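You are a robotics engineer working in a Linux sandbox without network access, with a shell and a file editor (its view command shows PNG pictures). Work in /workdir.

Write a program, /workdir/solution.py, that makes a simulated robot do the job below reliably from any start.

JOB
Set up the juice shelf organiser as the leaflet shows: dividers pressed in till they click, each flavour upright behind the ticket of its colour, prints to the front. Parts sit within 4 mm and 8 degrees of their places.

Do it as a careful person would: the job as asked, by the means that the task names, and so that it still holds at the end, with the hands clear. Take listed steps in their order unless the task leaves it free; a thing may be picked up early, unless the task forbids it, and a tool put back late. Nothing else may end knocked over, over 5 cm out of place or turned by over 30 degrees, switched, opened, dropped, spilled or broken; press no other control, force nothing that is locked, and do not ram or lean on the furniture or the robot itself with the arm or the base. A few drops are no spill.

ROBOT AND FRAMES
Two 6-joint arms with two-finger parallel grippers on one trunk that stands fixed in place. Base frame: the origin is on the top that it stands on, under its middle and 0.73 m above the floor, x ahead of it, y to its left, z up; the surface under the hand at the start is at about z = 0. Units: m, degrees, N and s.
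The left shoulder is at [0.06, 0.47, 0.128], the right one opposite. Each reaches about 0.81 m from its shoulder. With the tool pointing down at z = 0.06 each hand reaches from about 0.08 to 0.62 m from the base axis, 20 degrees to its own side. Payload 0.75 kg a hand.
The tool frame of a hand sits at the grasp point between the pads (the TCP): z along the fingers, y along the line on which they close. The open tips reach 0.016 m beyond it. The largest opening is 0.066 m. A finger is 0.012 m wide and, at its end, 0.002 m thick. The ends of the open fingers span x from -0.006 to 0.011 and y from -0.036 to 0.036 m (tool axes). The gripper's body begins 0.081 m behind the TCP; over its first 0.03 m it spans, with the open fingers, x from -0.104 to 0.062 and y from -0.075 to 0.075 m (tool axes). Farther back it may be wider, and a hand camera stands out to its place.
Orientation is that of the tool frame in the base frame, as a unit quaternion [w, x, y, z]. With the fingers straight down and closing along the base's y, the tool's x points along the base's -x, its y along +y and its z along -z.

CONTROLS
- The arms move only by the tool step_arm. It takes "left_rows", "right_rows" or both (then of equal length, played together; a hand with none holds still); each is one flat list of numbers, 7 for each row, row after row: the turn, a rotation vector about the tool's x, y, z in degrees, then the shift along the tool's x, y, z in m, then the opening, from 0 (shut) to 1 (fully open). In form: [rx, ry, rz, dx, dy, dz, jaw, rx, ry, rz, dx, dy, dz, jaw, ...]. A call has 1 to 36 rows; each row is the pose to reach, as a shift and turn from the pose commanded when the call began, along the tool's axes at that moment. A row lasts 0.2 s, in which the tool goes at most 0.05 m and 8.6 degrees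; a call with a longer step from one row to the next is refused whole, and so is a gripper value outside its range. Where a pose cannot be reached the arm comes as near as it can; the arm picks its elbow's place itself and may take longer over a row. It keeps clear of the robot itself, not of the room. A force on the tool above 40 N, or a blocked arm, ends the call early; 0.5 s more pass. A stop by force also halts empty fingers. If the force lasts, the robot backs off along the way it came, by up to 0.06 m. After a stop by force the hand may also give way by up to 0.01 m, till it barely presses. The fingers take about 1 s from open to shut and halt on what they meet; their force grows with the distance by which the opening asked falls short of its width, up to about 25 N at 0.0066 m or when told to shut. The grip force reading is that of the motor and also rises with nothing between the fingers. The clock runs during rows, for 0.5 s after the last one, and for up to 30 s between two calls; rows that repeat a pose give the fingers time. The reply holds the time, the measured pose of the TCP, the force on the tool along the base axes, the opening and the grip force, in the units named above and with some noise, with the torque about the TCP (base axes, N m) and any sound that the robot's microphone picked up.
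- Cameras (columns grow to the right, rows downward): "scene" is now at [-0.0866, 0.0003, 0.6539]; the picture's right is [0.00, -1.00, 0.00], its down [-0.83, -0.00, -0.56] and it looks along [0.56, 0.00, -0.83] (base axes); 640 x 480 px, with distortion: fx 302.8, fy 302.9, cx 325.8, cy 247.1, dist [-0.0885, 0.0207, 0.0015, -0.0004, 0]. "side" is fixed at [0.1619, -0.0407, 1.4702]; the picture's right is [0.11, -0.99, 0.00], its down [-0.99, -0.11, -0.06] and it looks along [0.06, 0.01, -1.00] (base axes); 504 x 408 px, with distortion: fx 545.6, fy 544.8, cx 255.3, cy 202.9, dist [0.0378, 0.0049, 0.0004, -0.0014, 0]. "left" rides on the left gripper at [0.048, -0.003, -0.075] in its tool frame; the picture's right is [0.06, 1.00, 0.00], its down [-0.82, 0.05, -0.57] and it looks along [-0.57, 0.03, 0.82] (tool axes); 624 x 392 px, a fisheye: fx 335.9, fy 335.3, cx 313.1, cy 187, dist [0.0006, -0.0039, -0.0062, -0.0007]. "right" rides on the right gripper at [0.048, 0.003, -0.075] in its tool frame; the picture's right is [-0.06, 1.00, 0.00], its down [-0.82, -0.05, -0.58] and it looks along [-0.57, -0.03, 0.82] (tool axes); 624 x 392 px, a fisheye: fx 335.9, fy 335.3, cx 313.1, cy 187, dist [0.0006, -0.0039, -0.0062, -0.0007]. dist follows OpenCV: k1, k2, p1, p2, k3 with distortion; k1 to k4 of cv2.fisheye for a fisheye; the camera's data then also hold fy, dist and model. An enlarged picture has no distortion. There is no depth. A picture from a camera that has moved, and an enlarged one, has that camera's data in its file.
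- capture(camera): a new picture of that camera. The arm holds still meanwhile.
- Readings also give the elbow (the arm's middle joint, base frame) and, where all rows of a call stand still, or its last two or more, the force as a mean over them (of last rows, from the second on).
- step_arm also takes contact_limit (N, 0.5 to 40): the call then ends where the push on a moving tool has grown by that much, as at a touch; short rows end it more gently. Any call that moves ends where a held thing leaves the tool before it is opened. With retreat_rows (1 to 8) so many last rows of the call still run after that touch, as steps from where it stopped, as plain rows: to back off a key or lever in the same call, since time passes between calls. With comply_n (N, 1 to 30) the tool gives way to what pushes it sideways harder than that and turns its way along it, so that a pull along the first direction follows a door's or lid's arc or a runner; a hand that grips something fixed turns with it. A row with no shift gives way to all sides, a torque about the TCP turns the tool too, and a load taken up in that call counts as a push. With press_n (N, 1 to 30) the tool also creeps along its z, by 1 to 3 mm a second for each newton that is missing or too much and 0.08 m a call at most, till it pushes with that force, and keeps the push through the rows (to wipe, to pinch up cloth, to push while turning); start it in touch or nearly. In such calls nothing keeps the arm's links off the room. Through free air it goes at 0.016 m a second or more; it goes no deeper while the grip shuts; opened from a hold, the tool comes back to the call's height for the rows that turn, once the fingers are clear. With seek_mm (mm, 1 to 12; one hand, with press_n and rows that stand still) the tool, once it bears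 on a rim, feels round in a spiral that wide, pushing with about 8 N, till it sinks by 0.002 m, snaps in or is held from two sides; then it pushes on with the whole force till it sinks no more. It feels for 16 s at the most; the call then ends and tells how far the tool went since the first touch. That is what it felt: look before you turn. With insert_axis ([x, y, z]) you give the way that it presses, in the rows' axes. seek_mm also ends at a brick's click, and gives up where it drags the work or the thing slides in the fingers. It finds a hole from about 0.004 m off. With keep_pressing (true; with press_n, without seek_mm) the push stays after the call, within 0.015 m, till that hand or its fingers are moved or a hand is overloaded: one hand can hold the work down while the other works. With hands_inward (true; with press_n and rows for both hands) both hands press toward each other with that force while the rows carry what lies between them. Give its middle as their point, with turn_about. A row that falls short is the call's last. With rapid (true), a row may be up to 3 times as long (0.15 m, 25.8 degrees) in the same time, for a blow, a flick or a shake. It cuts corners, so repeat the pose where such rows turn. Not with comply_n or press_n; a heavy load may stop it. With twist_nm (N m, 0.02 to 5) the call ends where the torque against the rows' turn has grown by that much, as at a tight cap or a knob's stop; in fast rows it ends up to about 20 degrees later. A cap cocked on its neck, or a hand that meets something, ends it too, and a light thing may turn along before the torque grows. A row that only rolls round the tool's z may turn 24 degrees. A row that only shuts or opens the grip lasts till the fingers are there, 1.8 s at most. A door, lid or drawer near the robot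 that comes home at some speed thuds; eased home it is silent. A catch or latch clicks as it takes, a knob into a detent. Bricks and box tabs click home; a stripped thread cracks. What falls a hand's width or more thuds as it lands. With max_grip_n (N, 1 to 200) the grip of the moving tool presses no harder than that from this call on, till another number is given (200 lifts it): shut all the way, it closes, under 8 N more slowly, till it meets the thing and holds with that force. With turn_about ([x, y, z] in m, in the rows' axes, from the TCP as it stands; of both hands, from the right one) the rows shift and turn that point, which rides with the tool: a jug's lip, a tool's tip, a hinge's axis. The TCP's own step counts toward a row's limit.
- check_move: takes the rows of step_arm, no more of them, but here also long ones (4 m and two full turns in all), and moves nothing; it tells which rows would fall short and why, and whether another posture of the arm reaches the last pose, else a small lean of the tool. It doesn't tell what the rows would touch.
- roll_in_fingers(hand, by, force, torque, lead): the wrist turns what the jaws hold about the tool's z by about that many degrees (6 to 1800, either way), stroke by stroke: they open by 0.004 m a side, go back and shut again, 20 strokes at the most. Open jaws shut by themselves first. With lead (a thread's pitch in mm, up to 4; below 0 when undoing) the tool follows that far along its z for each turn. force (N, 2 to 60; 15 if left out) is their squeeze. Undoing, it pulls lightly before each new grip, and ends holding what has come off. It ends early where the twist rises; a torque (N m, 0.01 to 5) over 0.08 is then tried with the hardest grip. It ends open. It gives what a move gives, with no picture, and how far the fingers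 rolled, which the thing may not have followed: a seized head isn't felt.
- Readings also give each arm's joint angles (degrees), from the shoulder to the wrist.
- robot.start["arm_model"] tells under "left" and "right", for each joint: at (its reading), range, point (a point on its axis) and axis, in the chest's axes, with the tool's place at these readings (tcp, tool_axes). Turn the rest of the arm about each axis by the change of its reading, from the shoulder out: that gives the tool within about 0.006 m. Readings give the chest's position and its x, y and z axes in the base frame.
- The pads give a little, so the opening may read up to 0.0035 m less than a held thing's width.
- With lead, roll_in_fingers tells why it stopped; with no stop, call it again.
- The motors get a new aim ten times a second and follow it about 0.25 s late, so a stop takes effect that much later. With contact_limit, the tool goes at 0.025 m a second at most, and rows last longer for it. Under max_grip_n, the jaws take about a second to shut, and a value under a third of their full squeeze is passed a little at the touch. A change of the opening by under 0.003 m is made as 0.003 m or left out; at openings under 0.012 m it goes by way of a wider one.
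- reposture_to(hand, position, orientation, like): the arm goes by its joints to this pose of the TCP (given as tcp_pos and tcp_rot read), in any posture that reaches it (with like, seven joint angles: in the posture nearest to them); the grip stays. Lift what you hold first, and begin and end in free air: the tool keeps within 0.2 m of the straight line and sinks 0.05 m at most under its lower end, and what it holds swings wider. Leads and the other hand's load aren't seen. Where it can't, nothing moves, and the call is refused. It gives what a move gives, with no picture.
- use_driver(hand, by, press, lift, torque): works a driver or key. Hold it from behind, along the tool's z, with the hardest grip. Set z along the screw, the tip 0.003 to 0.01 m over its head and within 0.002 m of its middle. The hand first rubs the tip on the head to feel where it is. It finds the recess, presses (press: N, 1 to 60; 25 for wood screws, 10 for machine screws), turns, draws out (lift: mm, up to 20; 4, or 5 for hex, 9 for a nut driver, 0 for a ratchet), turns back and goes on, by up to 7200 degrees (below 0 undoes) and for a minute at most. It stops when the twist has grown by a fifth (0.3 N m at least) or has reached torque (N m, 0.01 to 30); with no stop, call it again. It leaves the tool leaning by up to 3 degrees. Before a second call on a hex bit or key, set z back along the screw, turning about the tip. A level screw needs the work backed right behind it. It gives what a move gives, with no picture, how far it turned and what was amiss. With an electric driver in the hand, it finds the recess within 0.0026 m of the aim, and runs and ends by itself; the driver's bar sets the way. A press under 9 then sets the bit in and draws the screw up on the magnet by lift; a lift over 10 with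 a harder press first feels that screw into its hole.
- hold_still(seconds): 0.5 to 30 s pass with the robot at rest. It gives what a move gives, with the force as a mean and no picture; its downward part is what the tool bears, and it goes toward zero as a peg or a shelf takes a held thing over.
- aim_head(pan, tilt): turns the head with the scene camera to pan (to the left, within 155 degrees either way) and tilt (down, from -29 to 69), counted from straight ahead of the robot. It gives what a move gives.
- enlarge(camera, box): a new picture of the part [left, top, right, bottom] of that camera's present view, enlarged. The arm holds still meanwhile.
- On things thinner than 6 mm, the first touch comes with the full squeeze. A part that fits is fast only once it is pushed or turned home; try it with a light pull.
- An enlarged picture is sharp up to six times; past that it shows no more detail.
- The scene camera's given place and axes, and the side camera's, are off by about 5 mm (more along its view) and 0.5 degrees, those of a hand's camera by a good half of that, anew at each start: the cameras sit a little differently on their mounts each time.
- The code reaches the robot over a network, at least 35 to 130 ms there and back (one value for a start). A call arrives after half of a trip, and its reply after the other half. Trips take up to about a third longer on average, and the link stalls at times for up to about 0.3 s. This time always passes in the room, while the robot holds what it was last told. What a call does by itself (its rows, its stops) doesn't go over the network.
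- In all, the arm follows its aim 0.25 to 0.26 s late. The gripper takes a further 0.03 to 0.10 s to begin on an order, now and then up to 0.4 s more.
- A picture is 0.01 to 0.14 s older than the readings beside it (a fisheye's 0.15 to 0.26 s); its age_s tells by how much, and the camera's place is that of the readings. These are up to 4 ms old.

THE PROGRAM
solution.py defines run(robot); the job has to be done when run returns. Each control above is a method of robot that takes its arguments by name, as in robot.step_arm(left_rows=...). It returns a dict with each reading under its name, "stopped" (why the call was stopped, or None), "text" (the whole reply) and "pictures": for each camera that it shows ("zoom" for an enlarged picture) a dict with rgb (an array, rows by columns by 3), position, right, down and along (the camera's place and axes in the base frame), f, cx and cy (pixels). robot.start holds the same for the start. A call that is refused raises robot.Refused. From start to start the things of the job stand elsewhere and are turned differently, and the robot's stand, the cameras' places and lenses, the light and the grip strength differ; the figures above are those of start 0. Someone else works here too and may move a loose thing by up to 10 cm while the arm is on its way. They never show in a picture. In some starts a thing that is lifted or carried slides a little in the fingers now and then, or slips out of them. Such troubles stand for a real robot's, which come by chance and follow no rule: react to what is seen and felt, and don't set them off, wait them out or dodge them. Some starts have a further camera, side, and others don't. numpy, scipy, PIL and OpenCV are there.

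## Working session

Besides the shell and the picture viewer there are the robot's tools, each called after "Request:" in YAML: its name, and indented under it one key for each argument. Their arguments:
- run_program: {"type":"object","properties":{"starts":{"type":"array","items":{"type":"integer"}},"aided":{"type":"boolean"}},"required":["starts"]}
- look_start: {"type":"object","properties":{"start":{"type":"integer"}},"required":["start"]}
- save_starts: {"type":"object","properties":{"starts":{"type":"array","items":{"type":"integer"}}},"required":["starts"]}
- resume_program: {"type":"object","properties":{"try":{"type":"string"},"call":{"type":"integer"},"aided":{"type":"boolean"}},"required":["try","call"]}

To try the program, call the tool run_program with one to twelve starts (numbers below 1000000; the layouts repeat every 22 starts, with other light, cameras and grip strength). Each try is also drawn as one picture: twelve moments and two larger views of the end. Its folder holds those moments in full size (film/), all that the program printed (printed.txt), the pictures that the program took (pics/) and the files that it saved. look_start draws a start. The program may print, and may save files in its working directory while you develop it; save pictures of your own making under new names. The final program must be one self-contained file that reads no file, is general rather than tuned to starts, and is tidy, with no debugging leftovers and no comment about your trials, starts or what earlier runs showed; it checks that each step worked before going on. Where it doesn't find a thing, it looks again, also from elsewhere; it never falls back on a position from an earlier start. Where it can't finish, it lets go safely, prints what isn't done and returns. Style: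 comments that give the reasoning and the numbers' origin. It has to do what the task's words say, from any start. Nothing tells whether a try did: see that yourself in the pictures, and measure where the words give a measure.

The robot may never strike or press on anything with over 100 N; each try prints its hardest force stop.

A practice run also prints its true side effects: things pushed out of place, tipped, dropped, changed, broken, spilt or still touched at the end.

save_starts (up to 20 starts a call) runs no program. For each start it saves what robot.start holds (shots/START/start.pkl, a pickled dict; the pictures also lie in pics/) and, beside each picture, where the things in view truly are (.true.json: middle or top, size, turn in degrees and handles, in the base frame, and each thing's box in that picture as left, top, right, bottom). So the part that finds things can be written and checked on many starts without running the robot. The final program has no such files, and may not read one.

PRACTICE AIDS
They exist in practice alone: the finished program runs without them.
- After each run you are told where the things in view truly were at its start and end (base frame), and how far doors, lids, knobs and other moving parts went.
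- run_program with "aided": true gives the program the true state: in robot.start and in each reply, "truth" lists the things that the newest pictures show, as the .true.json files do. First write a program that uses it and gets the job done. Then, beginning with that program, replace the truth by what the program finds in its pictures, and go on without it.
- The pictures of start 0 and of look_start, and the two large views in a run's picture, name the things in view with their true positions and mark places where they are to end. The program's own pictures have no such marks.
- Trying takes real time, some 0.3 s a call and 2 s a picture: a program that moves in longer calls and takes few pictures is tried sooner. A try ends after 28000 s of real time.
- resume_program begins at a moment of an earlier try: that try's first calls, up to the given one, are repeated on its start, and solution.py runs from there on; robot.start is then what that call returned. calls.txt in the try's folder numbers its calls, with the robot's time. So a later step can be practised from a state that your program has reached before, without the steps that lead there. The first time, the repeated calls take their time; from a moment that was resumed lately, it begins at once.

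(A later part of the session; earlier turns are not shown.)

```bash
cd /workdir; ls; wc -l src/*.py; ls runs | tail -12
```

```text
dev.py
ev
exp
lg
mk
mont.py
pics
py
runs
shots
solution.py
src
src_bak_025
src_bak_028
src_bak_031
start0
v
    95 src/a_math.py
   400 src/b_vision.py
   121 src/c_parts.py
   624 src/d_find.py
    58 src/e_clear.py
   295 src/f_arm.py
    96 src/g_route.py
   477 src/h_world.py
   352 src/i_plan.py
   494 src/j_work.py
  3012 total
031_start38
031_start39
031_start40
031_start41
032_start16
032_start17
032_start2
032_start20
033_start22
033_start23
033_start25
033_start30
```

```bash
cd /workdir; cat src/j_work.py
```

```text
# ------------------------------------------------------------------ the job


class Seat:
    """A place in the deck for one part.  Slots and sockets are `depth` deep.  The part is aimed `back` mm behind it."""

    def __init__(self, name, shape, tint, x, y, depth, back=0):
        self.name, self.shape, self.tint, self.depth, self.back = name, shape, tint, depth * MM, back * MM
        self.T = shift(x * MM, y * MM, (16 - depth) * MM)
        self.flips = (np.eye(4), turn(EZ, math.pi)) if shape is DIVIDER else (np.eye(4),)
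        self.part = None

    def suits(self, body):
        return body.shape is self.shape and body.tint == self.tint

    def aims(self, deck):
        return [deck.T @ self.T @ shift(y=self.back) @ flip for flip in self.flips]

    def error(self, deck, body):
        """How far a part's middle or foot is from its place, and by how much it is turned."""
        ends = body.shape.middle * [0 * EZ, EZ]
        return min((np.linalg.norm(apply(T, ends) - apply(body.T, ends), axis=1).max(), apart(T, body.T)[1])
                   for T in (deck.T @ self.T @ flip for flip in self.flips))

    def holds(self, deck, body):
        """Whether a part is within the job's 4 mm and 8 degrees, less what the cameras may be off by."""
        distance, angle = self.error(deck, body)
        return distance < 2.9 * MM and angle < 6 * DEG


def seats_for(lanes):
    """The leaflet's steps in their order.  Its rows of cartons are only 3 mm apart, so each is aimed a little away."""
    seats = [Seat("divider", DIVIDER, None, x, 0, 12) for x in SLOTS]
    seats += [Seat("back stop", STOP, "stop", x, 36, 10.5) for x in LANES]
    seats += [Seat(name + " ticket", TICKET, name, x, -66, 12) for x, name in zip(LANES, lanes)]
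    return seats + [Seat(f"{row} {name} carton", CARTON, name, x, y, 0, back)
                    for row, y, back in (("back", -1, 0.7), ("front", -41, -0.7)) for x, name in zip(LANES, lanes)]


class Job:
    def __init__(self, world):
        self.world, self.planner, self.seats = world, Planner(world), seats_for(world.lanes)

    @property
    def loose(self):
        """The things that are neither in their seats nor in the tray's slots."""
        seated = [seat.part for seat in self.seats]
        return [b for b in self.world.things if b not in seated and not in_slot(b)]

    def to_do(self):
        for seat in self.seats:
            if seat.part not in self.world.things:
                seat.part = None
        return [seat for seat in self.seats if not seat.part]

    # -- skills

    def take(self, move, choose):
        """Goes to a thing, looks at it, grips it and lifts it clear.  `choose` plans anew after the look."""
        world, arm, body = self.world, move.arm, move.body
        world.park(world.other(arm))
        seen_from_afar = False
        for _ in range(5):
            arm.jaw = move.access.opening / FULL_OPENING
            world.travel(arm, body.T @ move.grip.tool @ shift(z=-move.access.back))
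            # From low down, a cloth or the like may hide it, and then the look from afar has to do.
            low = (arm.T @ arm.fisheye_mount)[2, 3] < 0.1
            if not (low and seen_from_afar or world.look_at(arm, body)):
                if seen_from_afar or not (world.stand_off_from(body, [arm]) and world.look_at(arm, body)):
                    world.lose(body, mirage=True)
                    raise Trouble(f"the {body.name} isn't where it was")
                seen_from_afar = True
            move = choose(arm, body)
            if not move:
                return None
            tool = body.T @ move.grip.tool
            over = tool @ shift(z=-move.access.back)
            distance, angle = apart(arm.T, over)
            if distance < 0.022 and angle < 12 * DEG:
                break
        else:
            raise Trouble(f"can't settle on a grip for the {body.name}")
        self.planner.failures[body, id(move.grip)] += 0.7
        self.grip(arm, body, move.grip, move.access.opening, over)
        world.things.remove(body)
        body.fallen = False
        arm.way_out = [shift(*lift) @ arm.T for lift in move.access.lifts]
        self.come_out(arm)
        return move

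    def grip(self, arm, body, grip, opening, over):
        tool = body.T @ grip.tool
        arm.jaw = opening / FULL_OPENING
        arm.go(over, speed=0.06)
        arm.way_out = [over]
        arm.edge_to(tool)
        if apart(arm.T, tool)[0] < 6 * MM:
            arm.settle(tool, 1.2 * MM)
        if apart(arm.T, tool)[0] > 3 * MM:
            raise Trouble(f"the fingers don't get to the {body.name}")
        if by_edges(body.shape, grip.width):  # on till the tips bear lightly on what it lies on
            arm.go(tool @ shift(z=SHORT_OF_EDGES + MM), speed=0.02, free=False, push=2)
        arm.fingers(0, SQUEEZE[body.shape])
        # The pads give, so the opening reads up to 3.5 mm less than the width.
        if not max(MM, grip.width - 5.5 * MM) < arm.opening < grip.width + 1.5 * MM:
            arm.fingers(opening)
            raise Trouble(f"the fingers missed the {body.name}")
        # Closing has drawn the thing to the middle between the pads.
        off = apply(inv(tool), apply(arm.T, PADS)) - PADS
        arm.held, arm.grip = body, grip._replace(tool=grip.tool @ shift(off[0], 0, off[2]))

    @staticmethod
    def come_out(arm):
        way, arm.way_out = arm.way_out, []
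        arm.go(*way, speed=0.06, free=False)

    def hover(self, arm, goals, flat):
        """Brings the held thing over one of the goals, which `goals()` gives as they are then believed to be,
        and measures there how it sits in the hand.  Returns that goal and its Access."""
        world, body, looked, doubts = self.world, arm.held, False, 0
        for _ in range(6):
            move = self.planner.best([body], [(0, T) for T in goals()], False, [arm])
            if not move:
                return None
            way = access(world.own_space(arm), body, arm.grip, move.goal, LEAVING)
            over = shift(*way.lifts[-1]) @ move.goal @ arm.grip.tool
            distance, angle = apart(arm.T, over)
            if distance > 8 * MM or angle > 4 * DEG or not looked:
                world.park(world.other(arm))
                world.travel(arm, over)
            if looked and distance < 0.035 and angle < 8 * DEG:
                return move.goal, way
            views = [world.look(arm, flat)]
            if flat and body.shape is not TICKET:  # the head sees a ticket only edge on
                views += world.head_view(apply(arm.T, 0.03 * EZ), flat)
            # If the fingers hide too much of it, it is taken to sit as it was gripped; the rest goes by feel.
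            # A carton is never so hidden, so it has to be put aside and looked at.
            doubts += world.look_in_hand(arm, views) < 0.2
            if doubts > 1 and flat and body.shape is CARTON:
                return None
            looked = doubts != 1
        raise Trouble(f"the {body.name} doesn't come to rest over its place")

    @staticmethod
    def entry(arm, goal, depth):
        """The poses by which the held part goes from above its hole till it is half in.  The chamfers can't guide
        the ends of a plate, which would rather swing in the pads.  So one corner dips in first and is slid to the
        slot's end, and that brings the other corner over the other end."""
        if arm.held.shape is STOP:
            return [goal @ shift(z=depth + z * MM) for z in (4, -6)]
        half = arm.held.shape.corners.max(0)[:2]
        along = np.eye(3)[half.argmax()]
        along = along * np.sign(goal[:3, :3] @ along @ (goal - arm.shoulder)[:3, 3] + 1e-9)
        corner = shift(*along * half.max())
        tipped = corner @ turn(np.cross(EZ, along), min(5 * DEG, 5 * MM / half.max())) @ inv(corner)
        # The cameras see a divider's ends less well than a ticket's: to about 3 mm rather than 1.7 mm.
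        play, dip = MM + 0.03 * half.max(), 4 * MM + 0.025 * half.max()
        steps = ((-play, 4 * MM, tipped), (-play, -dip, tipped), (0.72 * play, -dip, tipped), (MM, -6 * MM, np.eye(4)))
        return [goal @ shift(*along * ahead + EZ * (depth + z)) @ T for ahead, z, T in steps]

    def insert(self, arm, goal, depth, clicks, offset):
        """Pushes the held part into a hole.  Returns whether it got to the bottom, or clicked if it has to.
        An arm that meets a rim is shoved outward, so it aims `offset` towards its shoulder, at the rim that guides."""
        inward = offset * unit((arm.shoulder - goal)[:3, 3] * [1, 1, 0])
        if arm.held.shape in PLATES:
            across = goal[:3, arm.held.shape.corners.max(0).argmin()]
            inward = across * (across @ inward)
        mouth, *steps = [shift(*inward) @ T @ arm.grip.tool for T in self.entry(arm, goal, depth)]
        arm.edge_to(mouth)
        arm.settle(mouth)
        arm.clicked = False
        arm.go(*steps, speed=0.02, free=False, push=0)
        for newtons in (8, 15, None):  # the chamfer has to overcome the friction of the joints, or of the deck
            lag = arm.T[2, 3] - steps[-1][2, 3]
            if lag < 3 * MM:
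                break
            if not newtons:
                return False
            arm.go(shift(z=lag - MM) @ steps[-1], speed=0.02, free=False, push=newtons)
        tool = goal @ arm.grip.tool
        for newtons in range(8, 57, 8) if clicks else (5, 12):
            arm.go(tool, speed=0.02, free=False, push=newtons)
            height = arm.T[2, 3] - tool[2, 3]
            # What stops over half way in will drop in by itself, or has slid down in the pads and is at the bottom.
            done = arm.clicked if clicks else height < (2 if newtons < 8 else 6) * MM
            # The catch is in the last 3 mm, so higher up it is jammed.  The robot stops by itself at 40 N.
            if done or newtons > 8 and height > 3.6 * MM or arm.reply[arm.hand + "_force"][2] > 30:
                break
        arm.follow([arm.q], free=False)
        return done

    def set_down(self, arm, goal, flat):
        """Stands the held thing down, anew if it then is off its place.  Returns its pose, or None if it didn't get down."""
        tool, lead = goal @ arm.grip.tool, np.eye(4)
        arm.edge_to(shift(z=5 * MM) @ tool)
        for _ in range(4):
            arm.settle(shift(z=5 * MM) @ lead @ tool)
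            for newtons in (2, 5):
                arm.go(lead @ tool, speed=0.02, free=False, push=newtons)
                # Without a flat thing to go by, the errors of the arm's model and of the grip add up.
                if arm.T[2, 3] < tool[2, 3] + (2 if flat else 6.5) * MM:
                    break
            else:
                return None
            arm.follow([arm.q], free=False)
            if flat:  # the arm bends by a millimetre or two as it comes down and is rid of the weight
                was = flat.T
                self.world.look(arm, flat)
                goal, tool = (flat.T @ inv(was) @ T for T in (goal, tool))
            off = (apply(arm.T, PADS) - apply(tool, PADS))[:2]
            if np.linalg.norm(off) < 1.6 * MM:
                break
            lead = shift(*-0.3 * off) @ lead
        return shift(*off) @ goal

    def let_go(self, arm, goal, way):
        body = arm.held
        body.T, arm.held = goal, None
        self.world.add(body)
        arm.way_out = [arm.T @ shift(z=-way.back)]
        arm.fingers(way.opening)
        self.come_out(arm)
        return body

    def put(self, arm, goals, flat=None, depth=0.0):
        """Puts the held thing down, or into a hole of a flat thing.  Returns it, or None if there is no way to."""
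        for offset in (0.7, 1.5, -0.5, 2.3):
            found = self.hover(arm, goals, flat)
            if not found:
                return None
            goal, way = found
            poses = [shift(*lift) @ goal @ arm.grip.tool for lift in way.lifts]
            arm.go(*poses[::-1], speed=0.05)
            arm.way_out = poses
            arm.settle(poses[0], 1.2 * MM)
            clicks = arm.held.shape is DIVIDER and flat is self.world.deck
            if not depth:
                goal = self.set_down(arm, goal, flat)
            if self.insert(arm, goal, depth, clicks, offset * MM) if depth else goal is not None:
                self.planner.failures.clear()
                return self.let_go(arm, goal, way)
            self.come_out(arm)
        arm.grip = arm.grip._replace(final=False)  # so that it is gripped anew
        raise Trouble(f"the {arm.held.name} doesn't go in")

    def hand_over(self, giver):
        """Passes a plate to the other hand, for a better grip.  Returns whether there was a way to."""
        world, body = self.world, giver.held
        aims = next((seat.aims(world.deck) for seat in self.to_do() if seat.suits(body)), [])
        goals = [(0, T) for T in aims] + [(1, T) for T in world.tray_slots(body.shape)]
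        world.park(world.other(giver))
        world.look_in_hand(giver, [world.look(giver)])
        move = self.planner.handover(giver, goals)
        if not move:
            return False
        taker, way = move.arm, move.access
        world.travel(giver, move.goal @ giver.grip.tool)
        body.T, taker.jaw = giver.T @ giver.load.T, way.opening / FULL_OPENING
        over = body.T @ move.grip.tool @ shift(z=-way.back)
        world.travel(taker, over)
        self.planner.failures[body, id(move.grip)] += 0.7
        self.grip(taker, body, move.grip, way.opening, over)
        giver.held, giver.way_out, taker.way_out = None, [giver.T @ shift(z=-0.06)], []
        giver.fingers(giver.opening + 0.012)
        self.come_out(giver)
        world.park(giver)
        taker.fingers(0, SQUEEZE[body.shape])
        if taker.opening < MM:
            raise Trouble(f"the {body.name} has slipped between the hands")
        return True

    def show(self, arm):
        """Holds a ticket's front up to the head, whose picture tells which way round it is in the fingers."""
        world, poses = self.world, airy_poses(TICKET)
        away = (poses[:, :3, 1] * unit(world.head.rig.T[:3, 3] - poses[:, :3, 3])).sum(1)
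        _, T, _ = next(self.planner.in_the_air(arm, poses, 4 * away), (None,) * 3)
        if T is None:
            raise Trouble(f"no way to read the {arm.held.name}")
        world.park(world.other(arm))
        world.travel(arm, T @ arm.grip.tool)
        seen = arm.held.at(arm.T @ arm.load.T)
        view = world.head.picture(seen.middle, 0.06)
        view.blockers, seen.unread = hand_bodies(arm.T, arm.opening), True
        best_of([view], seen, [seen.T], [], lambda b: [near_to(b, b.T, 3 * MM, 3 * DEG)])
        tool = seen.T @ arm.grip.tool
        read_ticket(view, seen, [])
        tool = inv(seen.T) @ tool
        arm.held.unread, arm.grip = seen.unread, arm.grip._replace(tool=tool, final=from_above(tool))

    def sight(self, arm, seat, body):
        """Fits a part that has been put into a seat, and returns the share of it that the cameras make out."""
        world, seated = self.world, inv(self.world.deck.T) @ body.T
        views = [world.look(arm, world.deck)] + world.head_view(body.middle, world.deck)
        aimed, others = world.deck.T @ seated, world.bodies(body)
        trial = body.at(aimed)
        if not seat.depth:
            starts = [aimed @ shift(x * MM, y * MM) for x, y in itertools.product((0, -3, 3), repeat=2)]
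            spread = ((4 * MM, 4 * MM, 0.5 * MM), (0.5 * DEG, 0.5 * DEG, 4 * DEG))
            return best_of(views, body, starts, others, lambda b: [near_to(b, b.T, *spread)])
        # A hole holds a part to a fraction of a millimetre, unless it is only part way in.
        share = fit_in_hole(views, trial, aimed, others)
        starts = [shift(z=z * MM) @ trial.T for z in (0, 4, 8, 12)]
        better = best_of(views, trial, starts, others, lambda b: [near_to(b, b.T, 3 * MM, 2 * DEG)])
        if better > max(0.3, share + 0.1) and not seat.holds(world.deck, trial):
            share, body.T = better, trial.T
        return share

    def check(self, seat, body, arm=None):
        """Counts a seat as filled if the part is seen in it: by the hand that let it go, or else from farther off."""
        world, seated = self.world, inv(self.world.deck.T) @ body.T
        if not arm or self.sight(arm, seat, body) < 0.3 or not seat.holds(world.deck, body):
            body.T = world.deck.T @ seated
            arm = world.stand_off_from(body)
            if not arm or self.sight(arm, seat, body) < 0.22:
                world.lose(body)
                raise Trouble(f"the {seat.name} didn't stay")
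        if seat.holds(world.deck, body):
            seat.part, body.placed = body, True

    # -- what to do next

    def set_aside(self, body, kept_clear=(), depth=0):
        """Stands a thing on a free spot, or first something that keeps it from being taken."""
        world, planner, others = self.world, self.planner, [b for b in self.loose if b is not body]
        kept_clear = [world.deck, *kept_clear]
        for burden in planner.burdens(body, others) if depth < 2 and body in world.things else ():
            if self.set_aside(burden, kept_clear, depth + 1):
                return True
        move = planner.aside(body, kept_clear)
        if not move and body.shape in PLATES and body not in world.things:
            return self.hand_over(next(arm for arm in world.arms if arm.held is body))
        if not move:
            move = depth < 2 and planner.aside(body, kept_clear, others)
            return bool(move) and self.make_way(move, others, kept_clear, depth + 1)
        if not move.arm.held:
            move = self.take(move, lambda arm, _: planner.aside(body, kept_clear, arms=[arm]))
        elif body.shape in PLATES:
            self.put(move.arm, lambda: world.tray_slots(body.shape), world.tray, 14 * MM)
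        if move and body.shape not in PLATES:
            planner.used_spots[body].append(body.at(move.goal))
            self.put(move.arm, lambda: [move.goal])
        return True

    def make_way(self, move, loose, kept_clear=(), depth=0):
        """Sets aside one of the loose things that are in a move's way.  Returns whether it could."""
        swept = self.planner.swept(move)
        met = self.planner.burdens(move.body, loose) + Pieces(loose).near(swept, 8 * MM)
        return any(self.set_aside(body, [*kept_clear, *swept], depth) for body in met)

    def fill(self, seat):
        """Makes one move towards filling a seat."""
        world, planner = self.world, self.planner
        for arm in world.arms:
            if arm.held and arm.held.unread and not by_edges(TICKET, arm.grip.width):
                return self.show(arm)
        held = [arm.held for arm in world.arms if arm.held]
        if not held and any(self.set_aside(body) for body in world.things if body.fallen):  # it may cover a slot
            return
        parts = held or [b for b in world.things if seat.suits(b) and all(b is not s.part for s in self.seats)]
        if not parts:
            raise Trouble(f"can't find the {seat.name}")
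        for body in parts:
            if not held and not body.unread and seat.holds(world.deck, body):  # it was put there, but a mishap kept it from being checked
                return self.check(seat, body)

        def plan(bodies, **options):
            return planner.best(bodies, [(0, T) for T in seat.aims(world.deck)], True, **options)

        if seat.suits(parts[0]):
            move = plan([b for b in parts if b in held or not planner.burdens(b, self.loose)])
            if move:
                if (held or self.take(move, lambda arm, body: plan([body], arms=[arm]))) and not move.body.unread:
                    if self.put(move.arm, lambda: seat.aims(world.deck), world.deck, seat.depth):
                        self.check(seat, move.body, move.arm)
                    else:
                        self.set_aside(move.body)
                return
            move = plan(parts, without=self.loose)
            if move and not held and self.make_way(move, [b for b in self.loose if b is not move.body]):
                return
        for body in sorted(parts, key=lambda b: tilt_of(b.T) < 10 * DEG):
            if (held or body in self.loose) and self.set_aside(body):
                return
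        for body in parts if seat.shape is STOP and not held else ():  # it may be no back stop at all
            world.lose(body, mirage=True)
        raise Trouble(f"no way to take the {seat.name}")

    def bring_deck(self):
        """Makes one move towards having the deck where both arms reach all of it."""
        world, deck, loose = self.world, self.world.deck, self.loose
        poses, met = self.planner.deck_way(loose)
        hold = poses and self.planner.deck_grip(poses, loose)
        held = [arm.held for arm in world.arms if arm.held]
        if held and (not hold or met or hold[2]) and self.set_aside(held[0]):
            return
        if not hold:
            raise Trouble("no way to move the deck")
        arm, grip, more = hold
        if met + more:
            if not any(self.set_aside(body, [deck.at(T) for T in poses[::2]] + [deck.at(poses[-1])]) for body in met + more):
                raise Trouble("can't clear the way for the deck")
            return
        world.park(world.other(arm))
        arm.jaw = (grip.width + 7 * MM) / FULL_OPENING
        world.travel(arm, shift(z=0.05) @ deck.T @ grip.tool)
        world.look(arm, deck)
        self.grip(arm, deck, grip, arm.jaw * FULL_OPENING, shift(z=0.02) @ deck.T @ grip.tool)
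        arm.held = None
        try:
            path = [arm.joints(T @ grip.tool) for T in poses]
            if any(q is None for q in path):
                raise Trouble("the deck's way is out of reach")
            arm.follow(path, speed=0.05 if self.seats[-6].part else 0.08, free=False)
        finally:
            world.move_flat(deck, level_part(arm.T @ inv(grip.tool)))
            arm.follow([arm.q], free=False)
            arm.way_out = [shift(z=0.05) @ arm.T]
            arm.fingers(grip.width + 7 * MM)
        self.come_out(arm)
        world.survey()

    def recover(self):
        """Gets the hands into free air and looks at the whole table again."""
        world = self.world
        for arm in world.arms:
            if arm.held and (arm.opening < max(MM, arm.grip.width - 5.5 * MM) or "left the tool" in arm.reply["text"]):
                arm.held.T = arm.T @ inv(arm.grip.tool)
                world.missing.append(arm.held)
                arm.held = None
            if arm.way_out:
                self.come_out(arm)
        world.survey()

    def work(self, mishaps):
        """Goes on till all is seen to be in place, or till 25 moves in a row, or 8 mishaps, have brought no progress."""
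        fewest, troubled = math.inf, False
        while True:
            if len(self.to_do()) < fewest:
                fewest, moves, troubles = len(self.to_do()), 0, 0
            if moves > 25 or troubles > 8:
                return
            moves += 1
            try:
                if troubled:
                    self.recover()
                troubled, seats = False, self.to_do()
                if not seats:
                    self.world.survey()
                    if not self.to_do():
                        return
                elif self.planner.is_handy(self.world.deck.T):
                    self.fill(seats[0])
                else:
                    self.bring_deck()
            except mishaps as mishap:
                print(f"Looking again: {mishap}")
                troubled, troubles = True, troubles + 1

    def leave(self, mishaps):
        """Puts down what is still held, at worst just as it hangs, and takes the hands away."""
        for arm in self.world.arms:
            with contextlib.suppress(*mishaps):
                if arm.way_out:
                    self.come_out(arm)
                if arm.held and self.planner.aside(arm.held):
                    self.set_aside(arm.held)
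            with contextlib.suppress(*mishaps):
                if arm.held:
                    ups = [(arm.T @ arm.load.T)[2, :3], -arm.grip.tool[:3, 2], *face_ups(arm.held.shape)]
                    spots = self.planner.free_poses(arm.held, ups, ())
                    self.put(arm, lambda: [T for _, T in spots])
            with contextlib.suppress(*mishaps):
                self.world.park(arm)


def run(robot):
    cv2.setNumThreads(1)
    mishaps = (Trouble, robot.Refused, ValueError)  # a fit to a picture that shows nothing of use ends in a ValueError
    # Tilted by 58 degrees, the head sees from the top's near edge to the leaflet's head.
    for pan, tilt in ((0, 58), (5, 56), (-5, 60), (0, 54)):
        try:
            world = World(robot, pan, tilt)
            world.get_ready()
            break
        except mishaps as mishap:
            print(f"Looking again: {mishap}")
    else:
        print("Not done: the whole job, since its parts couldn't be made out.")
        return
    job = Job(world)
    job.work(mishaps)
    job.leave(mishaps)
    left = [seat.name for seat in job.to_do()]
    print("Not done: " + ", ".join(left) if left else "The organiser is set up.")
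```

```bash
cd /workdir; cat src/i_plan.py
```

```text
# ------------------------------------------------------------------ grips

# The tool's pose in the thing's frame, the width between the pads, how much less good it is than the best,
# and whether the thing may be set into the deck with it.
Grip = collections.namedtuple("Grip", "tool width cost final")
# How a hand gets to a thing and away with it: its opening, how far it backs off empty, the shifts that lift the
# thing clear, and how tight all that is.
Access = collections.namedtuple("Access", "opening back lifts cost")
Move = collections.namedtuple("Move", "cost arm body grip goal access")

# Where each part can be pinched: the point (mm), the closing axis, the width (mm), the cost, and whether final.
# All but the first of a plate's are for when it has fallen; a ticket's two widths, 46 and 50, may then be mixed up.
PINCHES = {
    CARTON: [((0, 0, 99), EX, 46.5, 0, True), ((0, 0, 99), EY, 37, 0.3, False)] +
            [((0, 0, z), axis, width, cost, False) for z, cost in ((64, 0.3), (54, 0.5), (22, 0.5))
             for axis, width in ((EX, 46), (EY, 37))],
    STOP: [((0, -12, 62), EY, 4, 0, True), ((0, -12, 65), EY, 4, 0.1, True), ((0, -12, 60), EX, 36, 0.4, True), ((0, -3, 25), EX, 6, 0.5, True)] +
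          [((x, -12, 62), EY, 4, 0.2, True) for x in (-8, 8)] +
          [((0, y, z), EX, 36, 0.7, True) for y in (-13.5, -10.2) for z in (60, 42)] +
          [((0, 0, 5), EX, 16, 1.0, False), ((0, 4, 13), EX, 36, 1.0, False), ((0, 0, 5), EY, 22, 1.0, False)],
    DIVIDER: [((0, 0, 35), EX, 4, 0, True)] +
             [((0, y, 26), axis, width, 0.5, False) for y in (-44, 44) for axis, width in ((EX, 4), (EZ, 52))],
    TICKET: [((0, 0, 32), EY, 4, 0, True)] + [((x, 0, z), EY, 4, 0.3, False) for x, z in ((0, 14), (-12, 23), (12, 23))] +
            [((0, 0, 23), axis, 48.5, 0.5, False) for axis in (EX, EZ)],
}
# A carton of 0.2 kg needs 2 N or so; a hard grip would dent it.
SQUEEZE = collections.defaultdict(lambda: 200, {CARTON: 9})
# A plate's edges are aimed at with the very tips, which keeps these 2 mm off the top if it lies flat.
SHORT_OF_EDGES = 3 * MM


def by_edges(shape, width):
    return shape in PLATES and width > 10 * MM


def from_above(tool):
    """Whether a tool on an upright thing leans little enough to set that into the deck."""
    return tool[2, 2] < -math.cos(52 * DEG)


@functools.lru_cache(maxsize=None)
def grips(shape):
    """Each pinch from all round its closing axis, as far as the fingers and the palm stay clear of the thing.
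    It is less good if they wouldn't when 2.5 mm too low."""
    found, thing = [], Pieces([Body(shape, np.eye(4))])
    for point, axis, width, cost, final in PINCHES[shape]:
        first = -EZ if axis[2] == 0 else -EX
        for y, angle in itertools.product((axis, -axis), np.radians(np.arange(0, 360, 10))):
            z = rot(axis * angle) @ first
            R = np.array([np.cross(y, z), y, z]).T
            tool = pose(R, np.array(point) * MM - R @ PADS - z * SHORT_OF_EDGES * by_edges(shape, width * MM))
            if min(thing.gap(hand_bodies(tool, (width + more) * MM)) for more in (2, 8)) > 0:
                tight = thing.gap(hand_bodies(shift(z=-2.5 * MM) @ tool, (width + 2) * MM)) < 0
                found.append(Grip(tool, width * MM, cost + 0.3 * tight, final and from_above(tool)))
    return found


def stance_costs(arm, shape, poses, tools):
    """How awkward it is for an arm to have a thing at some poses with the tool at some poses on it, whatever is
    around; infinite where it can't be.  The two arrays are broadcast against each other."""
    tools = poses @ tools
    lean = np.arccos(np.clip(-tools[..., 2, 2], -1, 1))
    spare = np.minimum(arm.spare(tools), arm.spare(shift(z=0.035) @ tools))
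    # Pads hardly resist a swing, so a carton has to hang under them or be held at its middle.
    lever = np.linalg.norm((tools @ np.r_[PADS, 1] - poses @ np.r_[shape.middle, 1])[..., :2], axis=-1)
    possible = (lean < 72 * DEG) & (spare > 0) & ((lever < 11 * MM) | (shape is not CARTON))
    short = (shape is CARTON) * (arm.spare(shift(z=TALLEST) @ tools) < 0)  # it can't be lifted over another one
    return np.where(possible, lean_cost(lean) + 0.6 * np.maximum(0, 1 - spare / (15 * DEG)) + 0.35 * short, math.inf)


@functools.lru_cache(maxsize=None)
def airy_poses(shape):
    """Poses in all attitudes midway between the arms, in the head's view and well over the cartons."""
    return np.array([pose(R, place - R @ shape.middle) for R in turns_about_z(all_round(50), 20)
                     for place in np.array([(0.24, 0, 0.23), (0.32, 0, 0.23)])])


def lean_cost(lean):
    return 0.6 * (lean / (45 * DEG)) ** 2


def access(space, body, grip, T, plays, reserve=0.0):
    """The Access to a thing at T, or None.  The fingers open by the best of the `plays` on each side.
    The arm has to have `reserve` metres of its reach left."""
    arm, tool, own = space.arm, T @ grip.tool, Pieces([body.at(T)])
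    q = arm.joints(tool)
    if q is None or space.gap(q, grip.width) < 0.2 * MM or space.arm_gap(q) < 4 * MM:
        return None

    def reached(pose_):
        there = arm.joints(shift(*reserve * unit((pose_ - arm.shoulder)[:3, 3])) @ pose_)
        return there is not None and np.abs(there - q).max() < 60 * DEG and space.arm_gap(there) > 4 * MM

    openings = [min(FULL_OPENING, grip.width + 2 * play * MM) for play in plays]
    # A thing that has swung in the pads may seem to run into the fingers.
    grace = 2 * MM - min(0, own.gap(hand_bodies(tool, openings[-1])))
    room = [min(space.hand_gap(tool, w), (w - grip.width) / 2, own.gap(hand_bodies(tool, w)) + grace) for w in openings]
    opening, gap = next((w, r) for w, r in zip(openings, room) if r > max(room) - 0.4 * MM)
    if gap < 0.2 * MM:
        return None
    for back in np.array([15, 30, 45, 60, 80, 100, 125]) * MM:
        there = tool @ shift(z=-back)
        free = min(space.hand_gap(there, opening), own.gap(hand_bodies(there, opening)) + grace)
        if free < min(gap, 2 * MM) - MM or not reached(there):
            return None
        if back > 0.04 and free > 11 * MM:
            break
    else:
        return None

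    def gaps(offset):
        moved = shift(*offset)
        return space.things.each_gap(hand_bodies(moved @ tool, grip.width) + [body.at(moved @ T)])

    # Nothing may come nearer to the thing than it is to begin with, or than 2 mm, give or take 1 mm.
    floor = np.minimum(gaps(0 * EZ), 2 * MM) - MM
    sideways = [rot(EZ * (yaw_of(T) + k * math.pi / 2)) @ EX * 0.02 for k in range(4)]
    for up in np.array([14, 27, 40, 54, 75, 100, 135])[:, None] * MM * EZ:
        if (gaps(up) < floor).any() or not reached(shift(*up) @ tool):
            return None
        for lifts in [[up]] + [[up, up + step] for step in sideways] if up[2] > 0.02 else ():
            if gaps(lifts[-1]).min() > 11.5 * MM and (len(lifts) == 1 or (gaps(sum(lifts) / 2) >= floor).all() and
                                                      reached(shift(*lifts[-1]) @ tool)):
                return Access(opening, back, lifts, 0.25 * max(0, 5 - gap / MM))
    return None


# ------------------------------------------------------------------ choosing moves

TAKING, LEAVING = (9, 6, 4, 2.5), (4, 2.5)  # mm of play on each side of a thing


class Planner:
    def __init__(self, world):
        self.world = world
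        self.failures = collections.Counter()  # makes the next try a different one
        self.used_spots = collections.defaultdict(list)  # if a thing has to be set aside again, that spot was no good

    def best(self, bodies, goals, final, arms=None, without=()):
        """The best Move of one of the bodies to one of the goals (cost, pose), or None."""
        extras, poses = np.array([cost for cost, _ in goals]), np.reshape([T for _, T in goals], (-1, 4, 4))
        takes = []
        for arm, body in itertools.product(arms or self.world.arms, bodies if goals else ()):
            choices = [grip for grip in ([arm.grip] if arm.held else grips(body.shape)) if grip.final or not final]
            if not choices or arm.held is not body and (arm.held or body not in self.world.things):
                continue
            tools, costs = np.array([grip.tool for grip in choices]), np.zeros(len(choices))
            if not arm.held:
                # Of equal grips, that is better which the hand is already turned for.
                turned = np.arccos(np.clip((np.sum(arm.T[:3, :3] * (body.T @ tools)[:, :3, :3], (1, 2)) - 1) / 2, -1, 1))
                costs = (stance_costs(arm, body.shape, body.T, tools) + 0.3 * np.minimum(1, turned / (30 * DEG)) +
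                         [grip.cost + self.failures[body, id(grip)] for grip in choices])
            space = self.world.own_space(arm, body, *without)
            takes += [(costs[k] + extras + stance_costs(arm, body.shape, poses, tools[k]), space, body, choices[k])
                      for k in np.flatnonzero(costs < math.inf)]
        best, tried = Move(math.inf, *[None] * 5), 0
        for costs, space, body, grip in sorted(takes, key=lambda take: take[0].min()):
            if costs.min() >= best.cost or tried > 50:
                break
            way = None if space.arm.held else access(space, body, grip, body.T, TAKING)
            if way or space.arm.held:
                # The thing may turn out to sit otherwise in the fingers, for which some reach is kept in hand.
                costs, tried, reserve = costs + (way.cost if way else 0), tried + 1, 7 * MM if way else 0
                for k in np.argsort(costs)[:12]:
                    there = costs[k] < best.cost and access(space, body, grip, poses[k], LEAVING, reserve)
                    if there and costs[k] + there.cost < best.cost:
                        best = Move(costs[k] + there.cost, space.arm, body, grip, poses[k], way)
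        return best if best.arm else None

    def free_poses(self, body, ups, kept_clear):
        """Poses of a thing, each with a cost, that have room around them and lie wholly on the top or on one plate."""
        world, cell = self.world, 5 * MM
        origin = np.array([REACHED[0][0], REACHED[1][0]])
        taken = np.zeros([int(np.ptp(span) / cell) for span in REACHED[::-1]], np.uint8)
        pedestals = [arm.bodies()[0] for arm in world.arms]
        for other in world.bodies(body) + world.fixed + pedestals + self.used_spots[body] + list(kept_clear):
            for k, solid in enumerate(other.shape.solids):
                hull = cv2.convexHull(np.round((apply(other.T, solid.core)[:, :2] - origin) / cell).astype(np.int32))
                if k == 0 and other in (world.tray, world.board):
                    cv2.polylines(taken, [hull], True, 1)
                else:
                    cv2.fillConvexPoly(taken, hull, 1)
        distances = cv2.distanceTransform(1 - taken, cv2.DIST_L2, 5) * cell

        def room(points):
            return lookup(distances, (np.reshape(points, (1, -1, 2)) - origin) / cell).min()

        # Both arms work well within these bounds, and the cloths lie beyond them.
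        spots = sorted((15 * max(0, 0.08 - room((x, y))) + 1.5 * math.dist((x, y), body.middle[:2]), x, y)
                       for x, y in itertools.product(np.arange(0.12, 0.47, 0.01), np.arange(-0.38, 0.385, 0.01))
                       if room((x, y)) > 0.032 and 0.2 < min(math.dist((x, y), arm.shoulder[:2, 3]) for arm in world.arms) < 0.5)
        chosen, poses = [], []
        for cost, x, y in spots:
            if len(chosen) < 10 and all(math.dist((x, y), other) > 0.06 for other in chosen):
                chosen.append((x, y))
                for R in turns_about_z(ups, 30):
                    place = np.array([x, y, level_at((x, y), world.flats) - (body.shape.rim @ R[2]).min()])
                    T = pose(R, place - R @ body.shape.middle * [1, 1, 0])
                    moved = apart(T, body.T)[0] > 0.02 or apart(T, body.T)[1] > 20 * DEG
                    if moved and room(apply(T, body.shape.rim[::5])[:, :2]) > 0.01:
                        poses.append((cost, T))
        return poses

    def raising_costs(self, body, poses):
        """How awkward it would be to stand a thing up again if it lay at each of some poses."""
        handy = [grip for grip in grips(body.shape) if grip.tool[2, 2] < -0.6]
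        tools, spaces = np.array([grip.tool for grip in handy]), [self.world.own_space(arm, body) for arm in self.world.arms]
        own = [grip.cost + lean_cost(math.acos(min(1, -grip.tool[2, 2]))) for grip in handy]
        for T in poses:
            costs = np.array([own + stance_costs(space.arm, body.shape, T, tools) for space in spaces])
            costs[:, np.abs(tools[:, :3, 1] @ T[2, :3]) > 0.3] = math.inf  # one finger would have to get under it
            best = zip(*np.unravel_index(np.argsort(costs, axis=None)[:4], costs.shape))
            yield next((costs[a, k] for a, k in best if costs[a, k] < 2.5 and all(
                spaces[a].hand_gap(T @ tools[k] @ shift(z=-back), handy[k].width + 0.012) > 2 * MM for back in (0, 0.05))), math.inf)

    def aside(self, body, kept_clear=(), without=(), arms=None):
        """A Move that stands a thing on a free spot, or failing that, lays it down so that it can be stood up.
        A plate can stand only in a slot; one that has fallen is just lifted, in any grip that can be had."""
        if body.fallen:
            return self.best([body], [(0, shift(z=0.06) @ body.T)], False, arms, without)
        if body.shape in PLATES:
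            return self.best([body], [(0, T) for T in self.world.tray_slots(body.shape)], True, arms, without)
        move = self.best([body], self.free_poses(body, [EZ], kept_clear), False, arms, without)
        if not move:
            goals = self.free_poses(body, face_ups(body.shape), kept_clear)
            costs = self.raising_costs(body, [T for _, T in goals])
            move = self.best([body], [(a + b, T) for (a, T), b in zip(goals, costs) if b < math.inf], False, arms, without)
        return move

    def in_the_air(self, arm, poses, costs):
        """Of some poses with costs, the best few to which an arm can bring what it holds, and its joints for each."""
        costs, space = costs + stance_costs(arm, arm.held.shape, poses, arm.grip.tool), self.world.own_space(arm)
        for k in np.argsort(costs)[:8]:
            q = arm.joints(poses[k] @ arm.grip.tool) if costs[k] < math.inf else None
            if q is not None and space.gap(q, arm.opening, arm.load) > 0.02:
                yield costs[k], poses[k], q

    def handover(self, giver, goals):
        """A Move in which the other hand takes a held plate by its faces, at best so that it can go on to one of the
        goals (cost, pose), or None.  The Move's goal is where the hands meet."""
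        world, body, taker, moves = self.world, giver.held, self.world.other(giver), []
        poses, extras, ends = airy_poses(body.shape), *(np.array(column) for column in zip(*goals))
        way = Access(22 * MM, 0.075, [], 0)
        hand = Pieces([b for back in (0, 0.02, 0.05) for b in hand_bodies(giver.grip.tool @ shift(z=-back), giver.opening + 0.012)])
        for grip in (grip for grip in grips(body.shape) if not by_edges(body.shape, grip.width)):
            gaps = [hand.gap(hand_bodies(grip.tool @ shift(z=-back), way.opening)) for back in (0, 0.03, way.back)]
            if min(gaps) < 3 * MM or gaps[-1] < 12 * MM:
                continue
            onward = extras + stance_costs(taker, body.shape, ends, grip.tool) if grip.final else []
            onward = next((onward[k] for k in np.argsort(onward) if onward[k] < 3 and
                           access(world.own_space(taker), body, grip, ends[k], LEAVING, 12 * MM)), 3)
            cost = onward + grip.cost + self.failures[body, id(grip)] + max(0, 1 - min(gaps) / (12 * MM))
            moves.append((cost + stance_costs(taker, body.shape, poses, grip.tool), grip))
        held = stance_costs(giver, body.shape, poses, giver.grip.tool)
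        for costs, grip in sorted(moves, key=lambda move: (move[0] + held).min())[:20]:
            for cost, T, q in self.in_the_air(giver, poses, costs):
                space = Space(taker, world.bodies() + world.fixed + giver.arm_bodies(q))
                path = [taker.joints(T @ grip.tool @ shift(z=-back)) for back in (-0.01, way.back + 0.01)]
                if all(there is not None and space.gap(there, way.opening) > 0.015 for there in path):
                    return Move(cost, taker, body, grip, T, way)
        return None

    @staticmethod
    def swept(move):
        """The hand and its load at steps of their way, where they take a thing and where they leave it."""
        bodies = []
        for T, step in itertools.product((move.body.T, move.goal), np.linspace(0, 0.06, 4)):
            bodies += hand_bodies(T @ move.grip.tool @ shift(z=-step), min(FULL_OPENING, move.grip.width + 8 * MM))
            bodies += [move.body.at(shift(z=step) @ T)]
        return bodies

    def burdens(self, body, loose):
        """The loose things that lie or lean on a body."""
        touching = Pieces([b for b in loose if b is not body]).near([body], 3 * MM)
        return [b for b in touching if unsteadiness(b, [f for f in self.world.flats if f is not body]) > 2 * MM]

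    # -- the deck

    def ticket_reach(self, T):
        """How far the arm by the tray has to reach to the tickets' slots in a deck at T, while any are on the tray.
        Leaning the hand doesn't help there, since it can lean only in the ticket's plane."""
        world = self.world
        if all(body.on is world.deck for body in world.things if body.shape is TICKET):
            return 0.0
        shoulder = min((arm.parts()[0][:2, 3] for arm in world.arms), key=lambda p: math.dist(p, world.tray.middle[:2]))
        return max(math.dist(shoulder, apply(T, (x * MM, -66 * MM, 0))[:2]) for x in LANES)

    def is_handy(self, T):
        return (0.19 < T[0, 3] < 0.255 and abs(T[1, 3]) < 0.055 and abs(math.sin(yaw_of(T))) < math.sin(17 * DEG) and
                self.ticket_reach(T) < 0.568)

    def work_places(self):
        """Poses of the deck, with costs, in which both arms reach all of it with the tool nearly upright: its long
        side points away from the robot, midway between the shoulders and as near as the head's post allows."""
        places = [(4 * abs(x - 0.22) + 8 * abs(y) + abs(yaw) / 40, flat_pose(x, y, 0, yaw * DEG + flip))
                  for x in (0.205, 0.22, 0.24) for y in (-0.04, -0.025, -0.012, 0, 0.012, 0.025, 0.04)
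                  for yaw in (-12, 0, 12) for flip in (0, math.pi)]
        return [(cost + 8 * max(0, self.ticket_reach(T) - 0.52), T) for cost, T in places if self.ticket_reach(T) < 0.555]

    def deck_way(self, loose):
        """The poses along which to slide the deck to a work place, and the loose things that are in the way."""
        world, start, options = self.world, self.world.deck.T, []
        riders = [b for b in world.things if b.on is world.deck and b not in loose]
        hard = Pieces(world.bodies(world.deck, *loose, *riders) + world.fixed)
        floor = np.minimum(hard.each_gap([world.deck]), 9 * MM) - 2 * MM
        for cost, goal in self.work_places():
            angle = wrap(yaw_of(goal) - yaw_of(start))
            for pivot in (None, goal[:2, 3], start[:2, 3], (0.22, -0.03), (0.22, 0.03), (0.27, 0), (0.32, 0)):
                way = [start, goal] if pivot is None else [start, *(flat_pose(*pivot, 0, yaw_of(T)) for T in (start, goal)), goal]
                length = sum(apart(a, b)[0] for a, b in zip(way, way[1:]))
                options.append((cost + 0.25 * abs(angle) + length, way))
        best = (math.inf, None, [])
        for cost, way in sorted(options, key=lambda o: o[0]):
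            if cost >= best[0]:
                break
            poses = [nudge(a, between(a, b) * t) for a, b in zip(way, way[1:])
                     for t in np.linspace(0, 1, 2 + int((apart(a, b)[0] + 0.14 * apart(a, b)[1]) / 0.012))[1:]]
            if all((hard.each_gap([world.deck.at(T)]) >= floor).all() for T in poses):
                met = Pieces(loose).near([world.deck.at(T) for T in [start] + poses], 12 * MM)
                if cost + 0.8 * len(met) < best[0]:
                    best = (cost + 0.8 * len(met), poses, met)
        return best[1:]

    def deck_grip(self, poses, loose):
        """An arm and a Grip for sliding the deck, and the loose things that are in the hand's way.
        The fingers go 9 mm into two of the sockets, or pinch a divider that has clicked in."""
        world, deck = self.world, self.world.deck
        choices = [Grip(shift(x * MM, 36 * MM, 10 * MM) @ turn(EX, lean * DEG) @ pointing_down(0, 0, 0, side * math.pi / 2) @
                        shift(*-PADS), 49.4 * MM, abs(lean) / 20, False)
                   for x in (-33, 33) for side in (-1, 1) for lean in (0, -10, 10, -20, 20)]
        options = [(arm, grip, None) for arm in world.arms for grip in choices]
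        for body in world.things:
            if body.on is deck and body.shape is DIVIDER and body not in loose:
                options += [(arm, grip._replace(tool=inv(deck.T) @ body.T @ grip.tool, cost=1), body)
                            for arm in world.arms for grip in grips(DIVIDER) if grip.tool[2, 2] < -0.9]
        found = []
        for arm, grip, handle in options:
            if arm.held:
                continue
            opening = grip.width + 7 * MM
            tools = [T @ grip.tool for T in [shift(z=0.05) @ deck.T, deck.T] + poses[::2] + [shift(z=0.05) @ poses[-1]]]
            path = [arm.joints(T) for T in tools]
            if any(q is None for q in path) or np.abs(np.diff(path, axis=0)).max() > 40 * DEG:
                continue
            riders = [b for b in world.things if b.on is deck and b not in loose]
            space = world.own_space(arm, deck, *loose, *riders)
            if (Pieces([b for b in riders if b is not handle]).gap(hand_bodies(tools[1], opening)) > MM and
                    all(space.gap(q, opening) > 3 * MM for q in path)):
                met = Pieces(loose).near([b for T in tools for b in hand_bodies(T, opening)], 8 * MM)
                spare = arm.spare(np.array(tools)).min()
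                found.append((grip.cost + 2 * len(met) + max(0, 1 - spare / (20 * DEG)), arm, grip, met))
        return min(found, key=lambda f: f[0])[1:] if found else None
```

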